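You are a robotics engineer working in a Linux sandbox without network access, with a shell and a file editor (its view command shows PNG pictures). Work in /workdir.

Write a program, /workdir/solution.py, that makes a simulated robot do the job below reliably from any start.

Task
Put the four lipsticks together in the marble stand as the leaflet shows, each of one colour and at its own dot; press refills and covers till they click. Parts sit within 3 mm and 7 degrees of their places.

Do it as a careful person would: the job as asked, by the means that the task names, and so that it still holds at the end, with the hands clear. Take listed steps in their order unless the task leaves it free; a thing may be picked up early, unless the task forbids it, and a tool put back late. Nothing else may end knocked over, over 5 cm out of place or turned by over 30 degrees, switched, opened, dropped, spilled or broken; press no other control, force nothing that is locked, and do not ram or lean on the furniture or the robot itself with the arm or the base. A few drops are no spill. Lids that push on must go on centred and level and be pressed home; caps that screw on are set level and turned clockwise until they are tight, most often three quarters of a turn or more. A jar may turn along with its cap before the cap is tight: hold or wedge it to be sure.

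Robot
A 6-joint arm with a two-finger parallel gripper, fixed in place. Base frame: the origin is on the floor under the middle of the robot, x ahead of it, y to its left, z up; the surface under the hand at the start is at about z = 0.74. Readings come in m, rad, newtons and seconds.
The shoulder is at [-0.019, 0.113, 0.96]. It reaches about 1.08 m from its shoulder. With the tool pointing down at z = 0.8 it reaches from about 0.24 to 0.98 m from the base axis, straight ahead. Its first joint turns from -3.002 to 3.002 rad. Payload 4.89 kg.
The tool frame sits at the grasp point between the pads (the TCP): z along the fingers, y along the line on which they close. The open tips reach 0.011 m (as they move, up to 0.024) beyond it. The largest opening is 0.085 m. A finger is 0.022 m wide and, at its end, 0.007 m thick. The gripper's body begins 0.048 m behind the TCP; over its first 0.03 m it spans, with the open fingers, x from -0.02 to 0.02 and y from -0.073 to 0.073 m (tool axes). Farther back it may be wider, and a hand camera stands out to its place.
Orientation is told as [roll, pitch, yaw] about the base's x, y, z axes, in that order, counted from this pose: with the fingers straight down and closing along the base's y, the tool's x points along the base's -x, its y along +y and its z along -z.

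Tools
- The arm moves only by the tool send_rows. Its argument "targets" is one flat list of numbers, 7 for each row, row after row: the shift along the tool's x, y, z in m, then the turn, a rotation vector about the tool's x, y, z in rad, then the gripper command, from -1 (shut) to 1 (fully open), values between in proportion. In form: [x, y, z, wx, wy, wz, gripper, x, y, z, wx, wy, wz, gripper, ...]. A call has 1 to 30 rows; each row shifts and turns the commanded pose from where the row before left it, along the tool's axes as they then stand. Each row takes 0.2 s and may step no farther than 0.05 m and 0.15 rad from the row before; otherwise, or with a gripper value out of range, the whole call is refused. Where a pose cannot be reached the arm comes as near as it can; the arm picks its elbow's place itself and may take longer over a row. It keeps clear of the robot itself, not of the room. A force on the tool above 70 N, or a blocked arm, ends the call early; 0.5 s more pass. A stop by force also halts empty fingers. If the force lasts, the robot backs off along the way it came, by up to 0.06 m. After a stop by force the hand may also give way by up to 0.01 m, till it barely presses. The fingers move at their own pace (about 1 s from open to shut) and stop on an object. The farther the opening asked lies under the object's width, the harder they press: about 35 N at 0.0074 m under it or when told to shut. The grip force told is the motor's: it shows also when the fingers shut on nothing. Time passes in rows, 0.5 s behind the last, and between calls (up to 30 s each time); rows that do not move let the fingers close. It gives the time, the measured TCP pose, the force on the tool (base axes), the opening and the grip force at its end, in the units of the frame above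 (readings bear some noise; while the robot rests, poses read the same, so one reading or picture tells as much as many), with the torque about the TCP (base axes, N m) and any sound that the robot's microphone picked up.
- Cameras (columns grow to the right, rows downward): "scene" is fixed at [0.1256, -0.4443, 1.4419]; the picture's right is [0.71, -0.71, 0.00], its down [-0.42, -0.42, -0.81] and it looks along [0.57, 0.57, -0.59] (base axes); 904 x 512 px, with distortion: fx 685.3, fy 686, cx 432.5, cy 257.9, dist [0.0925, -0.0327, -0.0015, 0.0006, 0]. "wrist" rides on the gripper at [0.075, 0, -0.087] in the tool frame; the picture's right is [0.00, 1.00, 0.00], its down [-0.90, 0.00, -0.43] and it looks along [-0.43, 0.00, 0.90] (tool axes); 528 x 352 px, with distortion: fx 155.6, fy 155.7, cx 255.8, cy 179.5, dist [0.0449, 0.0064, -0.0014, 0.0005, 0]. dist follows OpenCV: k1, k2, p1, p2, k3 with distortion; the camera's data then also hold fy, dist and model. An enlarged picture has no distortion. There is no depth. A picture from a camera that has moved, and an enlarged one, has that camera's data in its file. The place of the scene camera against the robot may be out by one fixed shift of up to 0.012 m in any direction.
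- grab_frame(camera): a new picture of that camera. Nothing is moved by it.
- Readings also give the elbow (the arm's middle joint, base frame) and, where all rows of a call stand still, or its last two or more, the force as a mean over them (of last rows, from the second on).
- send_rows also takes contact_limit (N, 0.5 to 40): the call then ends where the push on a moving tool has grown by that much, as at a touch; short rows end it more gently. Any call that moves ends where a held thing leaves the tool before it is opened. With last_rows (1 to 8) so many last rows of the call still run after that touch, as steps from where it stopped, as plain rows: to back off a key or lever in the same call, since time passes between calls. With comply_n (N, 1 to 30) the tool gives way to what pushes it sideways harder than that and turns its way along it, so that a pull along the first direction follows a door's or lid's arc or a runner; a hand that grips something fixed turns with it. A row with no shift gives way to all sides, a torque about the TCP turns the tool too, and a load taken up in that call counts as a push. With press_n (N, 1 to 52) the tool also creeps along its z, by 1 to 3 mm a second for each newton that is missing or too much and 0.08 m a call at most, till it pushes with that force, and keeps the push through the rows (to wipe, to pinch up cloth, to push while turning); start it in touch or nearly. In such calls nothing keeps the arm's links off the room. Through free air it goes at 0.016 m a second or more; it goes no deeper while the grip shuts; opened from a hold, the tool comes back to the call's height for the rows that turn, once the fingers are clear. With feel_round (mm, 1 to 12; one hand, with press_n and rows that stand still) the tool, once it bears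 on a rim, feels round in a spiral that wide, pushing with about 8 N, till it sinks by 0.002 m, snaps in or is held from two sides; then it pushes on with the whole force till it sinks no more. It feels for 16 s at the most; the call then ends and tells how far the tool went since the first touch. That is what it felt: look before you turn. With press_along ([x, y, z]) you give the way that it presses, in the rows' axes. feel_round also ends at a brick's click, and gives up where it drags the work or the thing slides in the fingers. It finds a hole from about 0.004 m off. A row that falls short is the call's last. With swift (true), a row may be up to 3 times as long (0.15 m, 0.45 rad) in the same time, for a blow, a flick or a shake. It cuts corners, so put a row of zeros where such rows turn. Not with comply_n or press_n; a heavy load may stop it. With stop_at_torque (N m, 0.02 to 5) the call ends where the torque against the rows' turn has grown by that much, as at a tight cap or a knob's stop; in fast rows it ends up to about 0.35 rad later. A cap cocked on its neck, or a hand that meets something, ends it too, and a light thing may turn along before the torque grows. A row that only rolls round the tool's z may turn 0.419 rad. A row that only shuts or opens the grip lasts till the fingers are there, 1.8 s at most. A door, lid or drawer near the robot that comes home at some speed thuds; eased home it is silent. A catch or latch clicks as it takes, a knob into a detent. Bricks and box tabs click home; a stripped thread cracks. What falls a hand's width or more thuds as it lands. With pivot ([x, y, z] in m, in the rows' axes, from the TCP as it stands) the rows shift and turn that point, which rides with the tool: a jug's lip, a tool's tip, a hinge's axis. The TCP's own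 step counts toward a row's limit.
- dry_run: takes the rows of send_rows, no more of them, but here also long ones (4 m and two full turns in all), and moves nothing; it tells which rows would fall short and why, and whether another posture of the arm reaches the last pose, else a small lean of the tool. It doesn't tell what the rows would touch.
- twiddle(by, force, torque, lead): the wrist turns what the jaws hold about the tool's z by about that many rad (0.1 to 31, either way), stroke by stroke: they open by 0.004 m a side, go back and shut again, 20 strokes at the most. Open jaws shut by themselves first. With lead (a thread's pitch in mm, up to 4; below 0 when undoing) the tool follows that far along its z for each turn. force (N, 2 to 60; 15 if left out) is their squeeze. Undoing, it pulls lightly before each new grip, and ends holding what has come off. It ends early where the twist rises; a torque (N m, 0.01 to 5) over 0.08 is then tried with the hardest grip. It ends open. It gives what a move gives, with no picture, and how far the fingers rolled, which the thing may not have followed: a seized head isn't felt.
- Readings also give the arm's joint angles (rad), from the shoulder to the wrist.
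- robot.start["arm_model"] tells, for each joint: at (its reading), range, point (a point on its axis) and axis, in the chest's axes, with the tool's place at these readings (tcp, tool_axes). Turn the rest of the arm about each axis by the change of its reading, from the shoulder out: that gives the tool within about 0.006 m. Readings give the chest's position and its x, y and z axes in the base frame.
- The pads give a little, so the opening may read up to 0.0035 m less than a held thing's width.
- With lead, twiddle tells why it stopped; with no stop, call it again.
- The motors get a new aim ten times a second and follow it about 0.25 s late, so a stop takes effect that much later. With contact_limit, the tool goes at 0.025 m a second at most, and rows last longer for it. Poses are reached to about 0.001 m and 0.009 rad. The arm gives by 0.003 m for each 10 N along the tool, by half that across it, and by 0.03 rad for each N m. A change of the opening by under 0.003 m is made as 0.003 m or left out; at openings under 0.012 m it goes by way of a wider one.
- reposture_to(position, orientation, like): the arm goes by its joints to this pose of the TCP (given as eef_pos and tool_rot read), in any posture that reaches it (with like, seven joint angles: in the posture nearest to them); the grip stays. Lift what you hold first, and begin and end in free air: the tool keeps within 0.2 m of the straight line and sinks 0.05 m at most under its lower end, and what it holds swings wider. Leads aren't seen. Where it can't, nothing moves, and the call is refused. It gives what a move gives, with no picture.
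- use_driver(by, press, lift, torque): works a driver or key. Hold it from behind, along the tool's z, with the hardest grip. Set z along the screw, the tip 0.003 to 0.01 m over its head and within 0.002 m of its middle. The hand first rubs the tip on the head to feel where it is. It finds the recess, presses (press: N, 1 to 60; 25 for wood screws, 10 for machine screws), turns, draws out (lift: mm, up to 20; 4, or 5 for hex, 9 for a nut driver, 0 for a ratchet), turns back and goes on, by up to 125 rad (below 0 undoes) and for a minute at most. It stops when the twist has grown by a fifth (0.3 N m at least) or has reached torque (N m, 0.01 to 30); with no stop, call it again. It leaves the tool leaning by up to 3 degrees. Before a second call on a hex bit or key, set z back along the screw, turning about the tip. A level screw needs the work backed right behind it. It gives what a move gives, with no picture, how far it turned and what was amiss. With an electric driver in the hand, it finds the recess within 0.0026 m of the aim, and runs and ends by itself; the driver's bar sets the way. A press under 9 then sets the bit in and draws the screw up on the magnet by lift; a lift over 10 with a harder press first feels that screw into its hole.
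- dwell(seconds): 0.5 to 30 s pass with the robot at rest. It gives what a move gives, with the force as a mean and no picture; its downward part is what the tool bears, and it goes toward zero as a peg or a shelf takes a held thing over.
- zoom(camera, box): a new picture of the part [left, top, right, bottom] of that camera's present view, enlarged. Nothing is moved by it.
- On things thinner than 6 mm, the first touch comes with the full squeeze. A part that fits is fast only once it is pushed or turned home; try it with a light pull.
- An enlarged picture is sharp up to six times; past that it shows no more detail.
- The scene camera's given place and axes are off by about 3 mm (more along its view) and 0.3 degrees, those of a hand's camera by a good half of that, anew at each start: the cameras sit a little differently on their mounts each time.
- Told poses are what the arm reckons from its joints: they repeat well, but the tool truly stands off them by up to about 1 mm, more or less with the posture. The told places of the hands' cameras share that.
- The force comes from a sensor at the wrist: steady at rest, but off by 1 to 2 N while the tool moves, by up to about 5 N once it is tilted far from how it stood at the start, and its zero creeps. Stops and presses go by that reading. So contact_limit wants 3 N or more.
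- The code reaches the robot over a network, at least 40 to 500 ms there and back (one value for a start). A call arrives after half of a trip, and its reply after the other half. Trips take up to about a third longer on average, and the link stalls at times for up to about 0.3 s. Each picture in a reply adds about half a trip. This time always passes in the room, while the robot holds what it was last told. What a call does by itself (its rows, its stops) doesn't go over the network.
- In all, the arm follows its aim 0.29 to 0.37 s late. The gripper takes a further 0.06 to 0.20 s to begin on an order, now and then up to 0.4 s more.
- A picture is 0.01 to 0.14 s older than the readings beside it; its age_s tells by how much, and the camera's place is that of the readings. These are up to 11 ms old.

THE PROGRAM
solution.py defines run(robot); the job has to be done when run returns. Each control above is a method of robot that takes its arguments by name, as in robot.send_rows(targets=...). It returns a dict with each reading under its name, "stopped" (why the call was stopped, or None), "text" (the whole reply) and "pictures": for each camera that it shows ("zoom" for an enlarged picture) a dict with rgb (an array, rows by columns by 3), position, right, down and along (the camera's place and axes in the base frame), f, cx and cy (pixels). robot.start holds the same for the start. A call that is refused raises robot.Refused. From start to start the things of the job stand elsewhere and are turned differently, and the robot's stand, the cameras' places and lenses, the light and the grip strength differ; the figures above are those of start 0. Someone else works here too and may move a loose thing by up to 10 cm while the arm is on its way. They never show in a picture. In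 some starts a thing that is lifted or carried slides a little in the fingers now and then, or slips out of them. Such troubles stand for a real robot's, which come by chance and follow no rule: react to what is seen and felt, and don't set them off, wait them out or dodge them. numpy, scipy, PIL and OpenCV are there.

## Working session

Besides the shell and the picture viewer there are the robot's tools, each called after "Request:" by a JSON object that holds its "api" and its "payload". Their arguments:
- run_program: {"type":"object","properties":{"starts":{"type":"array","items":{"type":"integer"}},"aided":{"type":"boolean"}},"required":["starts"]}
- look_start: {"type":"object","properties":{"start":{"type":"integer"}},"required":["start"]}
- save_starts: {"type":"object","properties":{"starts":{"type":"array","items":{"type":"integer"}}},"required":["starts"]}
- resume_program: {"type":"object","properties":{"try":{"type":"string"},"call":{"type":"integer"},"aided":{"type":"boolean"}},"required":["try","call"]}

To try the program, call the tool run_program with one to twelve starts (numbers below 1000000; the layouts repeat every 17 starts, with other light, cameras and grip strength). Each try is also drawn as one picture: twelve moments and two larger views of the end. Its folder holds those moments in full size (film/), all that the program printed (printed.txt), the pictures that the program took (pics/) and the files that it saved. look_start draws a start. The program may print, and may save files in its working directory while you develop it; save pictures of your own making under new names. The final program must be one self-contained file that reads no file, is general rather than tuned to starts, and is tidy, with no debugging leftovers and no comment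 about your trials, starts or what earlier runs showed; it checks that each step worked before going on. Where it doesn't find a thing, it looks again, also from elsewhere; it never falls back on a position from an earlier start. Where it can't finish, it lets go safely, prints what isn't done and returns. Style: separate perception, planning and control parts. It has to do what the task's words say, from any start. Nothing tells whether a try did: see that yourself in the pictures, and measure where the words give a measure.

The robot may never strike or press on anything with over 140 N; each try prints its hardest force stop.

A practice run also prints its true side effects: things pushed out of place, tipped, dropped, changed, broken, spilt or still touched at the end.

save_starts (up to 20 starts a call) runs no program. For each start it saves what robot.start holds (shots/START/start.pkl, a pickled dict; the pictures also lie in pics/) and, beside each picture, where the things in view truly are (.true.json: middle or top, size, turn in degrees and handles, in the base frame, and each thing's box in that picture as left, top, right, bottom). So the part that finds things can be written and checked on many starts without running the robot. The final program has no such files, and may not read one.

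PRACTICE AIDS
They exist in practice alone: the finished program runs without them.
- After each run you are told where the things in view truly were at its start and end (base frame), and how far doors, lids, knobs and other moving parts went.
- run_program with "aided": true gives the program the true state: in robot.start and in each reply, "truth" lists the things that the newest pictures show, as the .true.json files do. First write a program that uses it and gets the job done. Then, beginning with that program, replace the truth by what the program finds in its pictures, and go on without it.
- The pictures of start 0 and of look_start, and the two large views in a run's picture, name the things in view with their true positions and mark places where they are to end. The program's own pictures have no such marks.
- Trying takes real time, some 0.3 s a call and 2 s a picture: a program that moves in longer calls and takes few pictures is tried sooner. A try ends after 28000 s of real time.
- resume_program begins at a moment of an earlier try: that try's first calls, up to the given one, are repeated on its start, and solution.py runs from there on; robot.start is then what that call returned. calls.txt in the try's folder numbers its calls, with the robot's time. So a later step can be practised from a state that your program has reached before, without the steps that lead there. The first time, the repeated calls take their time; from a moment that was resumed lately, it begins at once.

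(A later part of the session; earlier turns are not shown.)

```bash
cd /workdir && cat src/20_views.py
```

```text
# ====================================================================== perception

def camera_pose(picture):
    axes = np.column_stack([picture["right"], picture["down"], picture["along"]])
    return frame(Rotation.from_matrix(axes).as_matrix(), picture["position"])


def mosaic(tiles):
    """One picture out of enlarged pictures that were taken from the same place."""
    if len(tiles) == 1:
        return tiles[0]
    focal = min(tile["f"] for tile in tiles)
    lows = [-np.array([tile["cx"], tile["cy"]]) * focal / tile["f"] for tile in tiles]
    highs = [low + np.array(tile["rgb"].shape[1::-1]) * focal / tile["f"] for low, tile in zip(lows, tiles)]
    origin = np.floor(np.min(lows, axis=0))
    size = tuple(int(n) for n in np.max(highs, axis=0) - origin)
    total, cover = np.zeros(size[::-1] + (3,), np.float32), np.zeros(size[::-1], np.float32)
    for tile, low in zip(tiles, lows):
        scale = focal / tile["f"]
        warp = np.column_stack([np.eye(2) * scale, low - origin + (scale - 1) / 2])
        inside = cv2.warpAffine(np.pad(np.ones(np.subtract(tile["rgb"].shape[:2], 4), np.float32), 2), warp, size)
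        rgb = cv2.warpAffine(np.float32(tile["rgb"]), warp, size, flags=cv2.INTER_CUBIC)
        shared = (inside > 0.99) & (cover > 0.99)
        if shared.sum() > 200:
            rgb *= np.median((total[shared] / cover[shared, None] + 1) / (rgb[shared] + 1))
        total += inside[..., None] * rgb
        cover += inside
    rgb = np.clip(total / np.maximum(cover, 1e-3)[..., None], 0, 255).round()
    return dict(tiles[0], rgb=rgb, covered=cover > 0.5, f=focal, cx=-origin[0], cy=-origin[1])


class View:
    """One picture, with the camera pose that it was taken from."""

    def __init__(self, picture, mount=np.eye(4)):
        self.rgb = np.ascontiguousarray(picture["rgb"], np.uint8)
        self.told = camera_pose(picture)
        self.pose = self.told @ mount
        self.focal = picture["f"]
        self.centre = np.array([picture["cx"], picture["cy"]]) - 0.5
        self.radial = picture.get("dist", (0, 0))[:2]
        self.size = np.array(self.rgb.shape[1::-1])
        self.free = np.array(picture.get("covered", np.ones(self.rgb.shape[:2])), np.uint8)

    def project(self, points):
        """Pixels of the points; those behind the camera land far outside."""
        local = (points - self.pose[:3, 3]) @ self.pose[:3, :3]
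        flat = local[..., :2] / np.maximum(local[..., 2:], 1e-3)
        if self.radial[0]:
            spread = np.minimum(dot(flat, flat), 4)[..., None]
            flat = flat * (1 + self.radial[0] * spread + self.radial[1] * spread ** 2 * (spread < 2))
        return np.clip(self.focal * flat + self.centre, -1e4, 1e4)

    def hide(self, solids):
        """Mark the outlines of near things as blocking the view."""
        for solid in solids:
            cv2.fillConvexPoly(self.free, cv2.convexHull(self.project(solid.corners()).astype(np.int32)), 0)
        return self

    def sample(self, image, pixels, method=cv2.INTER_LINEAR):
        """Values of an image at the pixels (rows, columns, 2); zero outside it."""
        return np.float32(cv2.remap(image, np.float32(pixels), None, method))

    def sees(self, points):
        pixels = self.project(points).reshape(-1, 1, 2)
        inside = np.all((pixels > 4) & (pixels < self.size - 5), axis=-1)
        return (inside & (self.sample(self.free, pixels) > 0)).reshape(points.shape[:-1])

    def find_edges(self, points, tangents, reach):
        """Look across each outline point for the picture's edge, at most `reach` away.

        Returns the direction across the outline, how far along it the edge lies,
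        and a weight that is zero where there is no edge.
        """
        rays = points - self.pose[:3, 3]
        across = unit(np.cross(rays, tangents))
        pixels = self.project(points)
        along = unit(self.project(points + 0.1 * MM * tangents) - pixels)
        normal = along[:, ::-1] * (1, -1)
        scale = dot(self.project(points + 0.1 * MM * across) - pixels, normal) / (0.1 * MM)
        normal, scale = normal * np.sign(scale)[:, None], np.maximum(np.abs(scale), 1)
        span = np.clip(reach * scale, 1.5, 40)[:, None]
        steps = np.arange(-np.ceil(span.max()) - 3, np.ceil(span.max()) + 3.1, 0.5)
        lines = pixels[:, None] + steps[:, None] * normal[:, None]
        profile = sum(self.sample(self.rgb, lines + side * along[:, None], cv2.INTER_CUBIC)
                      for side in (-1.5, 0, 1.5)) / 3
        slope = norm(gaussian_filter1d(profile, 1.4, axis=1, order=1))
        peak = (slope >= np.roll(slope, 1, axis=1)) & (slope > np.roll(slope, -1, axis=1))
        merit = slope * peak * (np.abs(steps) <= span) * np.exp(-(steps / span) ** 2)
        best, row = np.clip(merit.argmax(axis=1), 1, len(steps) - 2), np.arange(len(points))
        before, top, after = (slope[row, best + k] for k in (-1, 0, 1))
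        found = steps[best] + np.clip(0.25 * (before - after) / np.minimum(before - 2 * top + after, -1e-6), -0.5, 0.5)
        weight = np.clip((top - 1.5) / 5, 0, 1) * (merit.max(axis=1) > 0)
        return across, found / scale, weight, 1 / scale


def outline_in_sight(view, pose, outline, blockers):
    points, tangents = apply(pose, outline[0]), outline[1] @ pose[:3, :3].T
    keep = view.sees(points)
    if len(blockers):
        sight = unit(view.pose[:3, 3] - points)[:, None] * (np.arange(1.5, 70, 3) * MM)[:, None]
        keep &= distance_to(blockers, points[:, None] + sight).min(axis=1) > -0.3 * MM
    return points[keep], tangents[keep]


def edge_equations(view, pose, outline, reach, blockers=()):
    """Linear equations for a twist of a body (6) and of the camera's mount (6)."""
    points, tangents = outline_in_sight(view, pose, outline, blockers)
    if not len(points):
        return np.zeros((0, 12)), np.zeros(0), np.zeros(0), np.zeros(0)
    across, miss, weight, pixel = view.find_edges(points, tangents, reach)

    def lever(origin):
        axes = origin[:3, :3]
        return np.hstack([across @ axes, np.cross(points - origin[:3, 3], across) @ axes])

    return np.hstack([lever(pose), -lever(view.pose)]), miss, weight, pixel


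def solve_edges(equations, reach, spread, drift):
    """Robust least squares with a prior; returns the step and the share of edges that fit."""
    rows, miss, weight, pixel = (np.concatenate(column) for column in zip(*equations))
    noise, prior = 0.1 * MM + 0.5 * pixel, 1 / np.square(spread)
    step = np.zeros(len(spread))
    rows = rows[:, :len(spread)]
    for softness in (1, 0.5, 0.3, 0.2, 0.2):
        trust = weight / noise ** 2 / (1 + ((miss - rows @ step) / np.maximum(softness * reach, noise / 2)) ** 2)
        step = np.linalg.solve(rows.T @ (rows * trust[:, None]) + np.diag(prior),
                               rows.T @ (trust * miss) - prior * drift)
    fitting = (np.abs(miss - rows @ step) < 0.15 * MM + pixel) & (weight > 0.2)
    return step, fitting.sum() / max(len(miss), 20)


def fit_outline(views, pose, outline_for, reaches, spread, blockers=()):
    """Move a body until its outline lies on the pictures' edges; returns the pose and the fit's share."""
    drift, share = np.zeros(6), 0.0
    for reach in np.array(reaches) * MM:
        equations = [edge_equations(view, pose, outline_for(apply(invert(pose), view.pose[:3, 3])), reach, blockers)
                     for view in views]
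        step, share = solve_edges(equations, reach, spread, drift)
        pose, drift = twisted(pose, step), drift + step
    return pose, share


def table_spread(shift, yaw, lift=0.01 * MM, lean=1e-5):
    """Prior for a thing that rests on a level top."""
    return np.array([shift, shift, lift, lean, lean, yaw])


def search_outline(views, pose, outline, offsets):
    """Fit a thing that stands on the desk from several starting places and keep the best fit."""
    spread = table_spread(0.03, 0.05)
    starts = [fit_outline(views, pose @ frame(position=offset), lambda eye: outline, (18, 10, 4), spread)
              for offset in offsets]
    return fit_outline(views, max(starts, key=lambda fit: fit[1])[0], lambda eye: outline, (4, 2, 2), spread)


def calibrate(views, board, stand):
    """Fit the board, the stand and the error of the hand camera's mount together."""
    mount, drift = np.eye(4), np.zeros(18)
    spread = np.concatenate([table_spread(0.02, 0.05, 0.01, 3e-4), [3 * MM] * 3 + [0.006] * 3,
                             table_spread(0.02, 0.05)])
    share = 0.0
    for reach in np.array([8, 6, 4, 3, 2, 1.5, 1, 1]) * MM:
        equations = []
        for view in views:
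            rows, *rest = edge_equations(view, board, BOARD_OUTLINE, reach)
            equations.append((np.hstack([rows, 0 * rows[:, :6]]), *rest))
            rows, *rest = edge_equations(view, stand, STAND_OUTLINE, reach)
            shared = rows[:, :6] * (0, 0, 1, 0, 0, 0)
            equations.append((np.hstack([shared, rows[:, 6:], rows[:, :6]]), *rest))
        step, share = solve_edges(equations, reach, spread, drift)
        drift += step
        board, mount, stand = twisted(board, step[:6]), twisted(mount, step[6:12]), twisted(stand, step[12:])
        stand[2, 3] = board[2, 3]
        for view in views:
            view.pose = view.told @ mount
    return board, stand, mount, share


def top_down(view, pose, xs, ys):
    """The picture redrawn on the x-y plane of a pose, with a mask of what it covers."""
    points = apply(pose, grid(xs, ys, [0])).reshape(len(xs), len(ys), 3)
    pixels = view.project(points)
    return view.sample(view.rgb, pixels), view.sample(view.free, pixels) > 0


def match_pattern(view, around, blocks, half_size, search, angles, cell):
    """Find a level pattern of (block, brightness, woodiness) near a pose; returns the pose and the match."""
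    def cells(half):
        return np.arange(-round(half / cell), round(half / cell) + 1) * cell

    xs, ys = np.meshgrid(cells(half_size[0]), cells(half_size[1]), indexing="ij")
    pattern = np.zeros((2,) + xs.shape, np.float32)
    for (low, high), *look in blocks:
        pattern[:, (xs >= low[0]) & (xs <= high[0]) & (ys >= low[1]) & (ys <= high[1])] = np.array(look)[:, None]
    best = (around, -1.0)
    for angle in angles:
        pose = twisted(around, [0, 0, 0, 0, 0, angle])
        xs, ys = cells(half_size[0] + search), cells(half_size[1] + search)
        rgb, covered = top_down(view, shifted(pose, UP * 18 * MM), xs, ys)
        if covered.sum() < 100:
            continue
        looks = np.log(rgb.mean(axis=2) + 10), np.clip(np.log((rgb[..., 0] + 10) / (rgb[..., 2] + 10)), -0.3, 1)
        match = sum(cv2.matchTemplate(np.where(covered, look, look[covered].mean()) + 1e-3 * np.float32(xs)[:, None],
                                      wanted, cv2.TM_CCOEFF_NORMED) for look, wanted in zip(looks, pattern)) / 2
        _, score, _, (column, row) = cv2.minMaxLoc(match)
        if score > best[1]:
            offset = (np.array([row, column]) - (np.array(match.shape) - 1) / 2) * cell
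            best = (twisted(pose, [*offset, 0, 0, 0, 0]), score)
    return best


def find_board(view, around, search, angles, cell):
    """The dark board with its white trays, on the wooden desk."""
    blocks = [(DESK, 0.8, 1), (BOARD, 0, 0), (WIDE_TRAY, 1, 0.4), (NARROW_TRAY, 1, 0.4), (STAND, 0.8, 0.4)]
    return match_pattern(view, around, blocks, (0.13, 0.39), search, angles, cell)


def find_stand(view, around, search, angles):
    """The bright stand with its dark holes, on the dark board."""
    holes = [((centre - 9 * MM, centre + 9 * MM), 0.4, 0.4) for centre in STAND_HOLES]
    blocks = [(BOARD, 0, 0), (STAND, 0.8, 0.4)] + holes
    pose, match = match_pattern(view, shifted(around, UP * 16 * MM), blocks, (0.05, 0.11), search, angles, 2 * MM)
    return shifted(pose, -UP * 16 * MM), match


def trace_stand(view, stand, blockers):
    return fit_outline([view], stand, lambda eye: STAND_OUTLINE, (4, 2, 1.2, 0.8), table_spread(3 * MM, 0.03), blockers)
```

```bash
cd /workdir && cat src/30_parts.py
```

```text
# How materials look once white is white: mean and covariance of log(R/G), log(B/G) and log(brightness).
LOOKS = {
    "red": (0.79, 0.11, -0.63, 0.0480, 0.0083, 0.0465, 0.0084, -0.0022, 0.0936),
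    "pink": (0.44, 0.15, -0.32, 0.0028, 0.0018, 0.0038, 0.0057, 0.0046, 0.0774),
    "orange": (0.54, -0.35, -0.30, 0.0045, -0.0047, 0.0077, 0.0122, -0.0260, 0.0857),
    "purple": (0.30, 0.36, -0.91, 0.0092, 0.0104, 0.0142, 0.0206, 0.0133, 0.0640),
    "gold": (0.19, -0.40, -0.51, 0.0031, -0.0034, -0.0018, 0.0106, -0.0056, 0.0547),
    "black": (0.02, 0.04, -1.25, 0.0025, -0.0037, 0.0030, 0.0074, -0.0097, 0.0610),
    "wood": (0.11, -0.17, -0.27, 0.0007, -0.0004, -0.0012, 0.0011, -0.0017, 0.0395),
    "slate": (-0.05, 0.09, -0.89, 0.0008, -0.0007, 0.0011, 0.0013, -0.0029, 0.0335),
    "white": (0.01, 0.00, -0.15, 0.0003, -0.0001, -0.0011, 0.0004, 0.0005, 0.0445),
}
LOOKS_IN_SHADE = {
    "orange": (0.49, -0.11, -0.93, 0.0098, -0.0052, 0.0106, 0.0105, -0.0168, 0.0476),
    "gold": (0.17, -0.29, -0.98, 0.0022, -0.0026, 0.0037, 0.0071, -0.0095, 0.0294),
}


def measure_white(views, board):
    """The colour of the wide tray's top, which is white."""
    points = apply(board, grid(np.linspace(-0.025, 0.025, 8), np.linspace(0.13, 0.33, 20), [WIDE_TRAY[1, 2]]))
    samples = [view.sample(view.rgb, view.project(points)[None])[0, view.sees(points)] for view in views]
    white = np.median(np.vstack(samples), axis=0)
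    return white / white.mean()


def colour_features(rgb, white):
    logs = np.log(rgb / np.float32(white) + 8)
    return np.stack([logs[..., 0] - logs[..., 1], logs[..., 2] - logs[..., 1], logs.max(axis=-1) - 5.4], axis=-1)


def likelihood_of(look, features):
    root = np.linalg.cholesky(np.linalg.inv(np.take(look, [[3, 4, 5], [4, 6, 7], [5, 7, 8]])))
    off = (features - np.float32(look[:3])) @ np.float32(root)
    return np.float32(np.prod(np.diag(root))) * (1 + np.einsum("...k,...k", off, off) / 8) ** -5.5


def material_votes(rgb, white):
    """For the four paints, gold and black: from 100 where a pixel is of it to -100 where it is not."""
    features = colour_features(rgb, white)
    likelihoods = {name: likelihood_of(look, features) for name, look in LOOKS.items()}
    for name, look in LOOKS_IN_SHADE.items():
        likelihoods[name] += 0.35 * likelihood_of(look, features)
    total = sum(likelihoods.values())
    return np.dstack([np.int8(100 * (2 * likelihoods[name] - total) / (total + 0.05))
                      for name in (*COLOURS, "gold", "black")])


def find_leaflet(views, around, white):
    """The leaflet, from the stretch along which its lower part hides the wooden desk, and then from its edges."""
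    ys, warmth_of_wood = np.arange(-0.45, 0.45, 3 * MM), LOOKS["wood"][0] - LOOKS["wood"][1]
    points = apply(around @ LEAFLET_SHEET, grid([0], ys, np.arange(15, 70, 5) * MM)).reshape(len(ys), -1, 3)
    paper, samples = np.zeros((2, len(ys)))
    for view in views:
        features, seen = colour_features(view.sample(view.rgb, view.project(points)), white), view.sees(points)
        paper += dot(np.clip(1 - 2 * (features[..., 0] - features[..., 1]) / warmth_of_wood, -1, 1), seen)
        samples += seen.sum(axis=1)
    window = np.ones(int(np.ptp(LEAFLET[:, 1]) / (3 * MM)))
    middle = ys[np.convolve(paper / (samples + 5), window, "same").argmax()]
    LOG("leaflet", middle)
    return search_outline(views, around, LEAFLET_OUTLINE, grid([0], middle + np.array([-8, 0, 8]) * MM, [0]))[0]


class Clues:
    """What each pixel of a view says about the materials, and how far the furniture is there."""

    def __init__(self, view, white, furniture, shrink=1):
        self.view, self.shrink = view, shrink
        size = tuple(int(n) for n in view.size // shrink)
        rgb, free = (cv2.resize(image[:size[1] * shrink, :size[0] * shrink], size, interpolation=cv2.INTER_AREA)
                     for image in (view.rgb, view.free))
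        votes = np.vstack([material_votes(np.float32(band), white) for band in np.array_split(rgb, 8)])
        self.votes = np.pad(votes, ((1, 1), (1, 1), (0, 0)))
        coarse = np.subtract(size, 1) // 2 + 1
        pixels = (np.dstack(np.meshgrid(*map(np.arange, coarse))) * 2 + 1) * shrink - 0.5
        rays = np.float32(unit(np.dstack([(pixels - view.centre) / view.focal, np.ones(coarse[::-1])])) @ view.pose[:3, :3].T)
        depth = np.full(rays.shape[:2], 9.0)
        for box in furniture:
            depth = np.minimum(depth, box.entry(view.pose[:3, 3], rays))
        depth = depth.repeat(2, axis=0).repeat(2, axis=1)[:size[1], :size[0]]
        self.depth = np.pad(np.float16(depth + 3 * MM) * (free > 0), 1)

    def at(self, points, channels):
        """The votes at the points, from -1 to 1, and which of the points are in sight."""
        pixels = ((self.view.project(points) + 0.5) / self.shrink + 1).astype(int)
        rows, columns = np.clip(pixels[..., 1], 0, len(self.depth) - 1), np.clip(pixels[..., 0], 0, len(self.depth.T) - 1)
        return self.votes[rows, columns, channels] / 100, norm(points - self.view.pose[:3, 3]) < self.depth[rows, columns]


def support_for(clues, kind, colour, middles, axes):
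    """How well the pictures bear out a part at each pose: net supporting area, and area in sight."""
    shape = SHAPES[kind]
    points, normals, materials = shape.skin
    channels = np.array([COLOURS.index(colour), 4, 5])[materials]
    support, area = np.zeros((2, len(middles)))
    for clue in clues:
        sight = unit(clue.view.pose[:3, 3] - middles)
        poses = axis_frame(axes, middles, sight)
        votes, seen = clue.at(apply_each(poses, points - UP * shape.length / 2), channels)
        weights = np.maximum(np.einsum("nj,njk->nk", sight, poses[:, :3, :3]) @ normals.T, 0) * seen
        support, area = support + dot(weights, votes), area + weights.sum(axis=1)
    return support, area


def improve_pose(clues, kind, colour, middle, axis, spread, random):
    """Random search round a pose; `spread` is for shifts across, shifts upward and turns."""
    for scale in (1, 0.8, 0.6, 0.45, 0.3, 0.2):
        noise = random.normal(size=(2, 120, 3)) * scale
        middles = middle + noise[0] * (spread[0], spread[0], spread[1])
        axes = unit(axis + noise[1] * spread[2])
        best = np.argsort(support_for(clues, kind, colour, middles, axes)[0])[-10:]
        middle, axis = middles[best].mean(axis=0), unit(axes[best].mean(axis=0))
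    return middle, axis


@dataclass
class Sighting:
    part: Part
    support: float
    share: float


def sighting(clues, kind, colour, middle, axis):
    (support,), (area,) = support_for(clues, kind, colour, middle[None], axis[None])
    pose = axis_frame(axis, middle - axis * SHAPES[kind].length / 2)
    return Sighting(Part(kind, colour, pose), support, support / max(area, 2e-4))


def resting_poses(room, kind, seed):
    """Middles and axes of ways in which a part could lie or stand with its paint at the seed."""
    shape = SHAPES[kind]
    painted = (14, 20, 26) if kind == "refill" else (-10, 0, 10)
    bearing, along, across = grid(np.arange(0, 360, 15) * DEG, np.array(painted) * MM, (-4 * MM, 0, 4 * MM)).T
    axes = heading(bearing)
    middles = seed - axes * along[:, None] + np.cross(UP, axes) * across[:, None]
    ends = [room.floor(middles + side * 0.3 * shape.length * axes) for side in (-1, 1)]
    middles[:, 2] = (ends[0] + ends[1]) / 2 + shape.radius
    axes[:, 2] = np.clip((ends[1] - ends[0]) / (0.7 * shape.length), -0.5, 0.5)
    feet = seed + grid(*[np.linspace(-9 * MM, 9 * MM, 5)] * 2, [0])
    feet[:, 2] = room.floor(feet)
    holes = room.holes()
    feet = np.vstack([feet, holes[norm((holes - seed)[:, :2]) < 25 * MM]]) + UP * shape.length / 2
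    upright = np.tile(UP, (len(feet), 1))
    return np.vstack([middles, feet, feet]), np.vstack([unit(axes), upright, -upright])


def paint_seeds(clues, room, colour, middle, half, count):
    """Places in a stretch of the desk where the pictures agree on a paint."""
    xs, ys = (np.arange(-h, h, 4 * MM) for h in half)
    points = middle * (1, 1, 0) + grid(xs, ys, [0]) @ room.board[:3, :3].T
    points = (points + UP * room.floor(points)[:, None])[:, None] + UP * np.array([[8], [16], [26], [38]]) * MM
    total, views = np.zeros((2,) + points.shape[:2])
    for clue in clues:
        votes, seen = clue.at(points, COLOURS.index(colour))
        total, views = total + (votes + 0.5) * seen, views + seen
    agreement = cv2.GaussianBlur((total / (views + 0.7)).reshape(len(xs), len(ys), -1), (0, 0), 0.7).reshape(total.shape)
    points, agreement = points[np.arange(len(points)), agreement.argmax(axis=1)], agreement.max(axis=1)
    points, agreement = points[agreement > 0], agreement[agreement > 0]
    agreement[distance_to(room.bystanders(), points) < 0] = 0
    seeds = []
    while len(seeds) < count and agreement.any():
        seeds.append(points[agreement.argmax()])
        agreement[norm((points - seeds[-1])[:, :2]) < 24 * MM] = 0
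    return seeds


def sightings_at(clues, room, kind, colour, seed, random):
    """The best pose of a part at a seed, and the same turned end for end."""
    clues = [clue for clue in clues if clue.at(seed + UP * 10 * MM, 0)[1]]
    middles, axes = resting_poses(room, kind, seed)
    support, area = support_for(clues, kind, colour, middles, axes)
    best = support.argmax()
    if support[best] <= -0.1 * area[best]:
        return []
    spread = (3 * MM, 1.5 * MM if len(clues) > 1 else 0.3 * MM, 0.12)
    middle, axis = improve_pose(clues, kind, colour, middles[best], axes[best], spread, random)
    poses = [(middle, axis)]
    if kind != "refill":
        poses.append(improve_pose(clues, kind, colour, middle, -axis, np.multiply(spread, 0.6), random))
    return [sighting(clues, kind, colour, *pose) for pose in poses]


def free_pose(clues, part):
    """The best pose near a part's last one, at any height and slant: it may be caught in a hole or on an edge."""
    random, choices = np.random.default_rng(0), []
    for axis in (part.axis, -part.axis) * 2:
        middle = part.middle
        for spread in ((5 * MM, 5 * MM, 0.5), (3 * MM, 3 * MM, 0.25), (1.5 * MM, 1.5 * MM, 0.12)):
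            middle, axis = improve_pose(clues, *part.key, middle, axis, spread, random)
        choices.append(sighting(clues, *part.key, middle, axis))
    return max(choices, key=lambda seen: seen.support).part


def overlapping(first, second):
    return distance_to(first.solids(), second.spine()).min() < 2 * MM


def find_parts(clues, room, colour, kinds, middle, half):
    """The most likely poses of the parts of one colour; a kind that does not show is left out."""
    random = np.random.default_rng(0)
    seeds = paint_seeds(clues, room, colour, middle, half, 3 * len(kinds) + 1)
    choices = [[found for seed in seeds for found in sightings_at(clues, room, kind, colour, seed, random)
                if found.share > 0.1] + [None] for kind in kinds]
    best, best_support = [], 0
    for choice in itertools.product(*choices):
        choice = [found for found in choice if found]
        support = sum(found.support + 1e-4 for found in choice)
        if support > best_support and not any(overlapping(a.part, b.part) for a, b in itertools.combinations(choice, 2)):
            best, best_support = choice, support
    return best


def read_dots(views, stand, white):
    """The hole in the stand for each colour, from the dots beside the holes."""
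    patch = grid(*[np.linspace(-3 * MM, 3 * MM, 4)] * 2, [0])
    misfit = np.zeros((len(STAND_DOTS), len(COLOURS)))
    for index, centre in enumerate(STAND_DOTS):
        points = apply(stand, centre + patch)
        samples = [view.sample(view.rgb, view.project(points)[None])[0, view.sees(points)] for view in views]
        chroma = colour_features(np.median(np.vstack(samples), axis=0), white)[:2]
        misfit[index] = [norm(LOOKS[colour][:2] - chroma) ** 2 for colour in COLOURS]
    order = min(itertools.permutations(range(len(COLOURS))), key=lambda order: misfit[order, range(len(order))].sum())
    return dict(zip(COLOURS, order))


def trace_part(views, part, blockers, reaches=(2, 1.2, 0.8, 0.6), spread=(2 * MM, 2 * MM, 2 * MM, 0.08, 0.08, 1e-5)):
    """Sharpen a part's pose on its edges; returns the part and the share of its outline that was found."""
    pose, share = fit_outline(views, part.pose, part.shape.outline, reaches, np.array(spread),
                              solids_near(blockers, part.middle, 0.09))
    return part.at(pose), share


def settled(room, part):
    """The part put exactly upright or level on the top that it rests on, if it nearly is."""
    shape, middle = part.shape, part.middle
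    if abs(part.axis[2]) > np.cos(10 * DEG):
        holes = room.holes()
        hole = holes[norm((holes - middle)[:, :2]).argmin()]
        floor = hole[2] if norm((hole - middle)[:2]) < 3 * MM else room.floor(middle[None])[0]
        axis, height = UP * np.sign(part.axis[2]), floor + shape.length / 2
    else:
        axis, height = unit(part.axis * (1, 1, 0)), room.floor(middle[None])[0] + shape.radius
    if angle_between(axis, part.axis) > 5 * DEG or abs(height - middle[2]) > 2 * MM:
        return part
    return part.at(axis_frame(axis, (*middle[:2], height) - axis * shape.length / 2))


def recognise(views, clues, room, part, rivals):
    """The part's exact pose near where it was last seen, or None.  `rivals` are kinds it could be mistaken for."""
    blockers, others = room.solids(without=part), [other for other in room.parts.values() if other.key != part.key]

    def checked(guess, least_share):
        found, share = trace_part(views, guess, blockers)
        seen, turned = (sighting(clues, *part.key, found.middle, sign * found.axis) for sign in (1, -1))
        if turned.support > seen.support:
            seen, (found, share) = turned, trace_part(views, turned.part, blockers)
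        _, latest = trace_part(views[-1:], found, blockers, (0.8,), [0.4 * MM] * 3 + [1e-3] * 3)
        LOG('checked', part.key, share, seen.share, latest)
        gone = latest < 0.45 and views[-1].sees(found.spine()).mean() > 0.3
        mistaken = any(sighting(clues, *other.key, found.middle, found.axis).support > seen.support
                       for other in others if other.kind == part.kind and overlapping(other, found))
        coloured = seen.share > (-0.15 if share > 0.78 else 0.15)
        return settled(room, found) if share > least_share and coloured and not gone and not mistaken else None

    found = checked(part, 0.8)
    if found is None:
        for seen in find_parts(clues, room, part.colour, rivals, part.middle, (0.045, 0.045)):
            if seen.part.key == part.key:
                found = checked(seen.part, 0.55)
    if found is None:
        guess = free_pose(clues, part)
        if not any(overlapping(other, guess) for other in others):
            found = checked(guess, 0.7)
    return found


def between_pads(part, tool):
    """The part squared up between the pads; held by its side, its y is the line on which they close."""
    across = tool[:3, 1]
    middle = part.middle - across * dot(part.middle - tool[:3, 3], across)
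    if abs(dot(part.axis, across)) > 0.5:
        axis, towards = across * np.sign(dot(part.axis, across)), tool[:3, 0]
    else:
        axis = unit(part.axis - across * dot(part.axis, across))
        towards = np.cross(across, axis)
    return part.at(axis_frame(axis, middle - axis * part.shape.length / 2, towards))


def edge_field(view):
    """How much of an edge runs through each pixel, by direction: the terms xx, xy and yy."""
    smooth = cv2.GaussianBlur(np.float32(view.rgb), (0, 0), 1.5)
    across, down = (cv2.Sobel(smooth, -1, *order, scale=1 / 8) for order in ((1, 0), (0, 1)))
    terms = np.dstack([dot(across, across), dot(across, down), dot(down, down)])
    terms /= (terms[..., 0] + terms[..., 2] + 9)[..., None]
    return cv2.GaussianBlur(terms, (0, 0), 1.2) * view.free[..., None]


def edge_scores(view, edges, part, shifts, blockers):
    """How well a part's outline lies on edges after each of the shifts."""
    outline = part.shape.outline(apply(invert(part.pose), view.pose[:3, 3]))
    points, tangents = outline_in_sight(view, part.pose, outline, blockers)
    if not len(points):
        return np.zeros(len(shifts))
    x, y = unit(view.project(points + 0.1 * MM * tangents) - view.project(points)).T
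    pixels = view.project(points + shifts[:, None])
    strength = dot(view.sample(edges, pixels), np.column_stack([y * y, -2 * x * y, x * x]))
    return (strength - 0.3 * view.sample(view.free, pixels)).sum(axis=1)


def trace_held(view, expected, tool, opening):
    """The pose of a part that may have slid or swung between the pads, and the share of its outline found."""
    expected, edges, fingers = between_pads(expected, tool), edge_field(view), hand_boxes(tool, opening)[:-1]
    hinge, sight = tool[:3, 1], unit(expected.middle - view.pose[:3, 3])
    shifts = grid(np.arange(-12, 12.1, 1.2), np.arange(-14, 14.1, 0.5)) * MM @ np.array([sight, np.cross(hinge, sight)])

    def oddness(shift, swing):
        return 2 * np.log1p((norm(shift) / (2 * MM)) ** 2 + (swing / (3 * DEG)) ** 2)

    def merit(fit):
        return (edge_scores(view, edges, fit[0], np.zeros((1, 3)), fingers)[0] + 30 * fit[1]
                - oddness(fit[0].middle - expected.middle, angle_between(fit[0].axis, expected.axis)))

    guesses = []
    for swing in np.arange(-39, 40, 1.5) * DEG:
        rotation = turn(hinge * swing)
        part = expected.at(frame(rotation, expected.middle - rotation @ expected.middle) @ expected.pose)
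        scores = edge_scores(view, edges, part, shifts, fingers) - oddness(shifts, swing)
        guesses.append((scores.max(), part.at(shifted(part.pose, shifts[scores.argmax()]))))
    spread = np.array([0.5 * MM, 0.3 * MM, 0.5 * MM, 0.01, 0.02, 1e-5])
    fits = [trace_part([view], expected, fingers, (1, 0.7, 0.5, 0.4), spread)]
    fits += [trace_part([view], part, fingers, (0.7, 0.5, 0.4, 0.4), spread * (4, 1, 4, 1, 3, 1))
             for _, part in sorted(guesses, key=lambda guess: -guess[0])[:6]]
    return max(fits, key=merit)


def trace_fitted(view, part, blockers):
    """A part that was put in the stand, at whatever height it shows over its place; None if it does not."""
    blockers = solids_near(blockers, part.middle, 0.09)
    rises = np.arange(0, CLEAR[part.kind], 0.5 * MM)[:, None] * UP
    rise = rises[edge_scores(view, edge_field(view), part, rises, blockers).argmax()]
    for guess in (part, part.at(shifted(part.pose, rise))):
        found, share = trace_part([view], guess, blockers, (2, 1, 0.7), (0.5 * MM, 0.5 * MM, 2 * MM, 0.01, 0.01, 1e-5))
        LOG('height', part.key, (found.middle - part.middle)[2] * 1e3, share)
        if share > 0.68:
            return found
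    return None
```

```bash
cd /workdir && cat src/40_arm.py src/60_hand.py
```

```text
# ======================================================================== planning

class Kinematics:
    """Forward and inverse kinematics, for many poses at once."""

    def __init__(self, shoulder):
        self.shoulder = np.asarray(shoulder, float)
        self.column = Cylinder(frame(position=shoulder), -1, 0.07, 0.08)

    def links(self, joints):
        """Elbow, first and second wrist points, and the tool's pose."""
        pan, lift, elbow, pitch, swing, spin = (q[..., None] for q in np.moveaxis(joints, -1, 0))
        out, side = heading(pan[..., 0]), heading(pan[..., 0] + np.pi / 2)
        knee = self.shoulder + UPPER_ARM * (np.sin(lift) * out + np.cos(lift) * UP)
        first = knee + FOREARM * (np.sin(lift + elbow) * out + np.cos(lift + elbow) * UP)
        link = np.cos(pitch - lift - elbow) * out + np.sin(pitch - lift - elbow) * UP
        z = np.cos(swing) * side + np.sin(swing) * np.cross(side, link)
        x = -np.cos(spin) * link - np.sin(spin) * np.cross(z, link)
        second = first + WRIST_OFFSET * side
        tool = frame(np.stack([x, np.cross(z, x), z], axis=-1), second + WRIST_LINK * link + HAND_LENGTH * z)
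        return knee, first, second, tool

    def forward(self, joints):
        return self.links(joints)[3]

    def inverse(self, poses):
        """Joint angles, and whether they reach the pose within their ranges."""
        x, z = poses[..., :3, 0], poses[..., :3, 2]
        wrist = poses[..., :3, 3] - HAND_LENGTH * z - self.shoulder
        radius = np.maximum(norm(wrist[..., :2]), WRIST_OFFSET)
        pan = np.arctan2(wrist[..., 1], wrist[..., 0]) - np.arcsin(WRIST_OFFSET / radius)
        out, side = heading(pan), heading(pan + np.pi / 2)
        link = unit(np.cross(z, side))
        far, high = dot(wrist - WRIST_LINK * link, out), (wrist - WRIST_LINK * link)[..., 2]
        bend = (far ** 2 + high ** 2 - UPPER_ARM ** 2 - FOREARM ** 2) / (2 * UPPER_ARM * FOREARM)
        elbow = np.arccos(np.clip(bend, -1, 1))
        lift = np.arctan2(far, high) - np.arctan2(FOREARM * np.sin(elbow), UPPER_ARM + FOREARM * np.cos(elbow))
        joints = np.stack([pan, lift, elbow, np.arctan2(link[..., 2], dot(link, out)) + lift + elbow,
                           np.arccos(np.clip(dot(z, side), -1, 1)),
                           np.arctan2(-dot(x, np.cross(z, link)), -dot(x, link))], axis=-1)
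        return joints, np.all((joints > JOINT_LOW) & (joints < JOINT_HIGH), axis=-1) & (radius > 0.25)

    def clearance(self, poses, opening, solids):
        """Room round the arm and the hand behind its fingers, at each pose; negative where out of reach."""
        joints, reached = self.inverse(poses)
        knee, first, second, _ = self.links(joints)
        centres, radii = hand_balls(opening)
        hand = apply_each(poses, centres)
        link = unit(poses[:, :3, 3] - HAND_LENGTH * poses[:, :3, 2] - second)
        forearm = np.stack([knee + (first - knee) * k for k in np.linspace(0, 1.02, 9)], axis=1)
        wrist = np.stack([first + (second - first) * k for k in (-0.2, 0.5, 1)]
                         + [second + link * k for k in (-0.03, 0.05)], axis=1)
        room = np.minimum((distance_to(solids, hand) - radii).min(axis=1),
                          distance_to(solids, np.hstack([forearm, wrist])).min(axis=1) - 0.065)
        own = np.minimum(norm(hand[:, :, None] - forearm[:, None]).min(axis=2) - 0.055, self.column.distance(hand))
        own = (own - radii).min(axis=1)
        return np.where(reached & (own > 3 * MM), room, -1.0)


LONG_STRIDE = 45 * MM
CARRYING_STRIDE = 16 * MM      # slow, so that a part that slips out does not roll far


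def finger_points(opening, step=5 * MM):
    return np.vstack([surface_points(low, high, step) for low, high in finger_blocks(opening)])


def stepped(curve, stride):
    """Poses along curve(0..1), close enough together to be rows."""
    count = 1
    while True:
        poses = curve(np.linspace(0, 1, count + 1))
        steps = invert(poses[:-1]) @ poses[1:]
        excess = max(norm(steps[:, :3, 3]).max() / stride, norm(turn_vector(steps[:, :3, :3])).max() / 0.14)
        if excess <= 1 or count > 300:
            return poses[1:]
        count = max(count + 1, int(count * excess))


def straight(start, goal, stride):
    spin, shift = turn_vector(start[:3, :3].T @ goal[:3, :3]), goal[:3, 3] - start[:3, 3]
    return stepped(lambda t: frame(start[:3, :3] @ turn(t[:, None] * spin), start[:3, 3] + t[:, None] * shift), stride)


def plan_route(arm, start, goal, opening, solids, load=np.zeros((0, 3))):
    """A clear path between two poses in free air, or None.  `load` are points of a held part."""
    points = np.vstack([finger_points(opening, 12 * MM), load])
    pace = CARRYING_STRIDE if len(load) else LONG_STRIDE

    def room_along(path):
        return np.minimum(arm.clearance(path, opening, solids), distance_to(solids, apply_each(path, points)).min(axis=1))

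    def swing(a, b, stride):
        first, last = arm.inverse(a)[0], arm.inverse(b)[0]
        return stepped(lambda t: arm.forward(first + t[:, None] * (last - first)), stride)

    def raised(pose, rise, draw, straighten):
        inward = unit((arm.shoulder - pose[:3, 3]) * (1, 1, 0))
        rotation = turn_onto(pose[:3, 2], -UP) if straighten else np.eye(3)
        return frame(rotation @ pose[:3, :3], pose[:3, 3] + UP * rise + inward * draw)

    ends = room_along(np.array([start, goal]))
    detours = [(0, 0, False), (0.03, 0, False), (0.03, 0.04, False), (0.07, 0.02, False), (0.06, 0.10, False),
               (0.13, 0.05, False), (0.12, 0.18, False), (0.07, 0.04, True), (0.13, 0.14, True), (0.22, 0.15, True)]
    for margin in (20 * MM, 8 * MM):
        for leave, arrive in sorted(itertools.product(detours, detours), key=lambda pair: np.sum(pair @ np.array([1, 1, 0.1]))):
            stops = [start, raised(start, *leave), raised(goal, *arrive), goal]
            if not arm.inverse(np.array(stops[1:]))[1].all():
                continue
            fine = np.vstack([swing(a, b, 0.02) for a, b in zip(stops, stops[1:])])
            needed = np.minimum(margin, np.minimum(ends[0] - MM + 0.2 * norm(fine[:, :3, 3] - start[:3, 3]),
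                                                   ends[1] - MM + 0.2 * norm(fine[:, :3, 3] - goal[:3, 3])))
            if np.all(room_along(fine) >= needed):
                return np.vstack([swing(a, b, pace) for a, b in zip(stops, stops[1:])])
    return None


def tool_axes(yaw, pitch=0.0, roll=0.0):
    """Fingers down, the camera behind them; a positive pitch swings the fingers forward."""
    yaw, pitch, roll = np.broadcast_arrays(yaw, pitch, roll)
    angles = np.stack([yaw, -pitch, roll], axis=-1)
    return Rotation.from_euler("ZYX", angles).as_matrix() @ TOOL_DOWN


def plan_viewpoint(arm, camera, start, target, direction, distance, solids, axes=None):
    """A tool pose from which the hand camera sees `target` from about `direction`, past the fingers."""
    bearing = np.arctan2(*(target - arm.shoulder)[1::-1])
    yaw, pitch, roll = grid(np.arange(-90, 91, 15), np.arange(-20, 51, 10), (-20, 0, 20)).T * DEG
    rotations = tool_axes(bearing + yaw, pitch, roll)
    sights = unit(unit(direction) + grid(*[np.linspace(-0.9, 0.9, 13)] * 2, [0]))
    local = np.einsum("sj,rjk->rsk", sights, rotations @ camera[:3, :3])
    above, aside = np.arctan2(-local[..., 1], local[..., 2]), np.arctan2(local[..., 0], local[..., 2])
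    rotation, sight = np.nonzero((above > 8 * DEG) & (above < 30 * DEG) & (np.abs(aside) < 22 * DEG))
    poses = frame(rotations[rotation], target - distance * sights[sight] - rotations[rotation] @ camera[:3, 3])
    joints, reached = arm.inverse(poses)
    cost = (4 * angle_between(sights[sight], direction) + np.abs(above[rotation, sight] - 20 * DEG)
            + 0.5 * np.abs(aside[rotation, sight]) + 0.5 * np.abs(roll[rotation]))
    if axes is None:
        cost += 0.3 * np.abs(yaw[rotation]) + 0.1 * norm(joints - arm.inverse(start)[0])
    else:
        cost += 2 * norm(turn_vector(axes.T @ rotations))[rotation]
    order = [k for k in np.argsort(cost) if reached[k] and joints[k, 2] > 0.4]
    tips = finger_points(FULL_OPENING, 20 * MM)
    for first in range(0, len(order), 100):
        batch = poses[order[first:first + 100]]
        room = np.minimum(arm.clearance(batch, FULL_OPENING, solids), distance_to(solids, apply_each(batch, tips)).min(axis=1))
        if (room > 25 * MM).any():
            return batch[np.argmax(room > 25 * MM)]
    return None


def viewing_directions(room, part, variant):
    """Two directions, well apart and in the board's frame, in which little stands between a camera and the part."""
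    offset = ((0, 0, 0), (0.3, 0.15, 0), (0.15, -0.15, 0))[variant % 3]
    directions = unit(grid((0.1, 0.35, 0.6), (-0.6, -0.3, 0, 0.3, 0.6), [-1]) + offset)
    sights = (directions @ room.board[:3, :3].T)[:, None] * np.arange(10, 200, 8)[:, None] * MM
    blocked = distance_to(room.solids(without=part), part.spine()[:, None, None] - sights).min(axis=2) < 5 * MM
    hidden = blocked.mean(axis=0)
    apart = angle_between(directions[:, None], directions)
    costs = 3 * (hidden[:, None] + hidden) + np.abs(apart - 45 * DEG) + directions[:, None, 2] + directions[:, 2]
    return directions[list(np.unravel_index(costs.argmin(), costs.shape))]


# ========================================================================= control

class Setback(Exception):
    """A step did not go as planned; the task looks again and has another go."""


class Hand:
    """Moves the tool, works the fingers and takes pictures."""

    GIVE = 0.28 * MM       # how far the arm yields to a newton

    def __init__(self, robot):
        self.robot = robot
        self.arm = Kinematics(np.add(robot.start["chest position"], robot.start["arm_model"]["point"][0]))
        self.snapped = False
        self.note(robot.start)
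        self.aim = self.opening
        self.lens = View(robot.start["pictures"]["wrist"])
        self.told_camera = invert(self.pose) @ self.lens.told
        self.mount = np.eye(4)

    @property
    def camera(self):
        """The hand camera's pose in the tool frame."""
        return self.told_camera @ self.mount

    def ask(self, control, **arguments):
        try:
            return getattr(self.robot, control)(**arguments)
        except self.robot.Refused as refusal:
            raise Setback(f"{control} was refused: {refusal}") from refusal

    def note(self, reply):
        self.pose = frame(Rotation.from_euler("xyz", reply["tool_rot"]).as_matrix() @ TOOL_DOWN, reply["eef_pos"])
        self.opening = reply["gripper_width"]
        self.force = np.array(reply["wrist_force"])
        self.snapped |= any(sound in str(reply.get("heard")) for sound in ("snap", "click"))

    def holds(self, width):
        return abs(self.opening - width) < 3.6 * MM

    def follow(self, path, settle=2, **options):
        """Send the poses as rows; returns why the arm stopped early, or None."""
        poses = np.array([self.pose, *path] + [path[-1]] * settle)
        steps = invert(poses[:-1]) @ poses[1:]
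        command = np.full(len(steps), np.clip(2 * self.aim / FULL_OPENING - 1, -1, 1))
        rows = np.column_stack([steps[:, :3, 3], turn_vector(steps[:, :3, :3]), command])
        for first in range(0, len(rows), 30):
            reply = self.ask("send_rows", targets=rows[first:first + 30].ravel().tolist(), **options)
            self.note(reply)
            if "left the tool" in str(reply["stopped"]):
                raise Setback("it slipped out")
            if reply["stopped"]:
                return reply["stopped"]
        return None

    def travel(self, path):
        """Follow a path through free air, where any stop is a setback."""
        stopped = self.follow(path)
        if stopped:
            raise Setback(stopped)
        if norm((self.pose - path[-1])[:3, 3]) > 10 * MM or norm((self.pose - path[-1])[:3, :3]).max() > 0.1:
            raise Setback("the arm fell short")

    def move(self, goal, stride=0.02):
        self.travel(straight(self.pose, goal, stride))

    def feel_towards(self, goal, force=5):
        """Move slowly until the goal or a touch; returns the way that is left."""
        self.follow(straight(self.pose, goal, 3 * MM), contact_limit=force)
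        return norm((goal - self.pose)[:3, 3])

    def shift(self, by):
        self.follow(straight(self.pose, shifted(self.pose, by), 5 * MM))

    def press_down(self, force, stroke=(0, 0, 0), **options):
        """Bear down with a force, standing still or making a stroke."""
        path, down = straight(self.pose, shifted(self.pose, stroke), 2.5 * MM), self.pose[:3, :3].T @ -UP
        self.follow(path, settle=4, press_n=float(np.clip(force, 2, 30)), press_along=down.tolist(), **options)

    def ease(self, at_rest):
        """Give way until the tool hardly pushes on anything."""
        for _ in range(4):
            if norm(self.force - at_rest) > 3:
                self.shift((self.force - at_rest) * self.GIVE * (0.5, 0.5, 1))

    def set_fingers(self, opening):
        """Small changes go by way of a wider opening, as the gripper cannot make them."""
        if self.aim > 0 and 0.3 * MM < abs(opening - self.opening) < 3.3 * MM:
            self.set_fingers(max(opening, self.opening) + 4 * MM)
        self.aim = opening
        self.follow([self.pose], settle=0)

    def picture(self, points, zoom=6.0):
        """The hand camera's view of the points, pieced together from as many enlarged pictures as it takes."""
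        self.lens.pose = self.pose @ self.camera
        pixels = np.clip(self.lens.project(points), 0, self.lens.size)
        low, high = pixels.min(axis=0), pixels.max(axis=0)
        half = self.lens.size / zoom / 2
        counts = np.maximum(np.ceil((high - low - 0.2 * half) / (1.8 * half)), 1).astype(int)
        middles = (low + high) / 2 + (grid(*map(range, counts)) - (counts - 1) / 2) * 1.8 * half
        tiles = []
        for middle in np.clip(middles, half, self.lens.size - half):
            box = np.round(np.concatenate([middle - half, middle + half])).astype(int).tolist()
            tiles.append(self.ask("zoom", camera="wrist", box=box)["pictures"]["zoom"])
        self.pose = camera_pose(tiles[0]) @ invert(self.told_camera)
        return View(mosaic(tiles), self.mount)

    def look(self, points, zoom=6.0):
        """A picture in which the hand's own parts are marked as such."""
        return self.picture(points, zoom).hide(hand_boxes(self.pose, self.opening))
```

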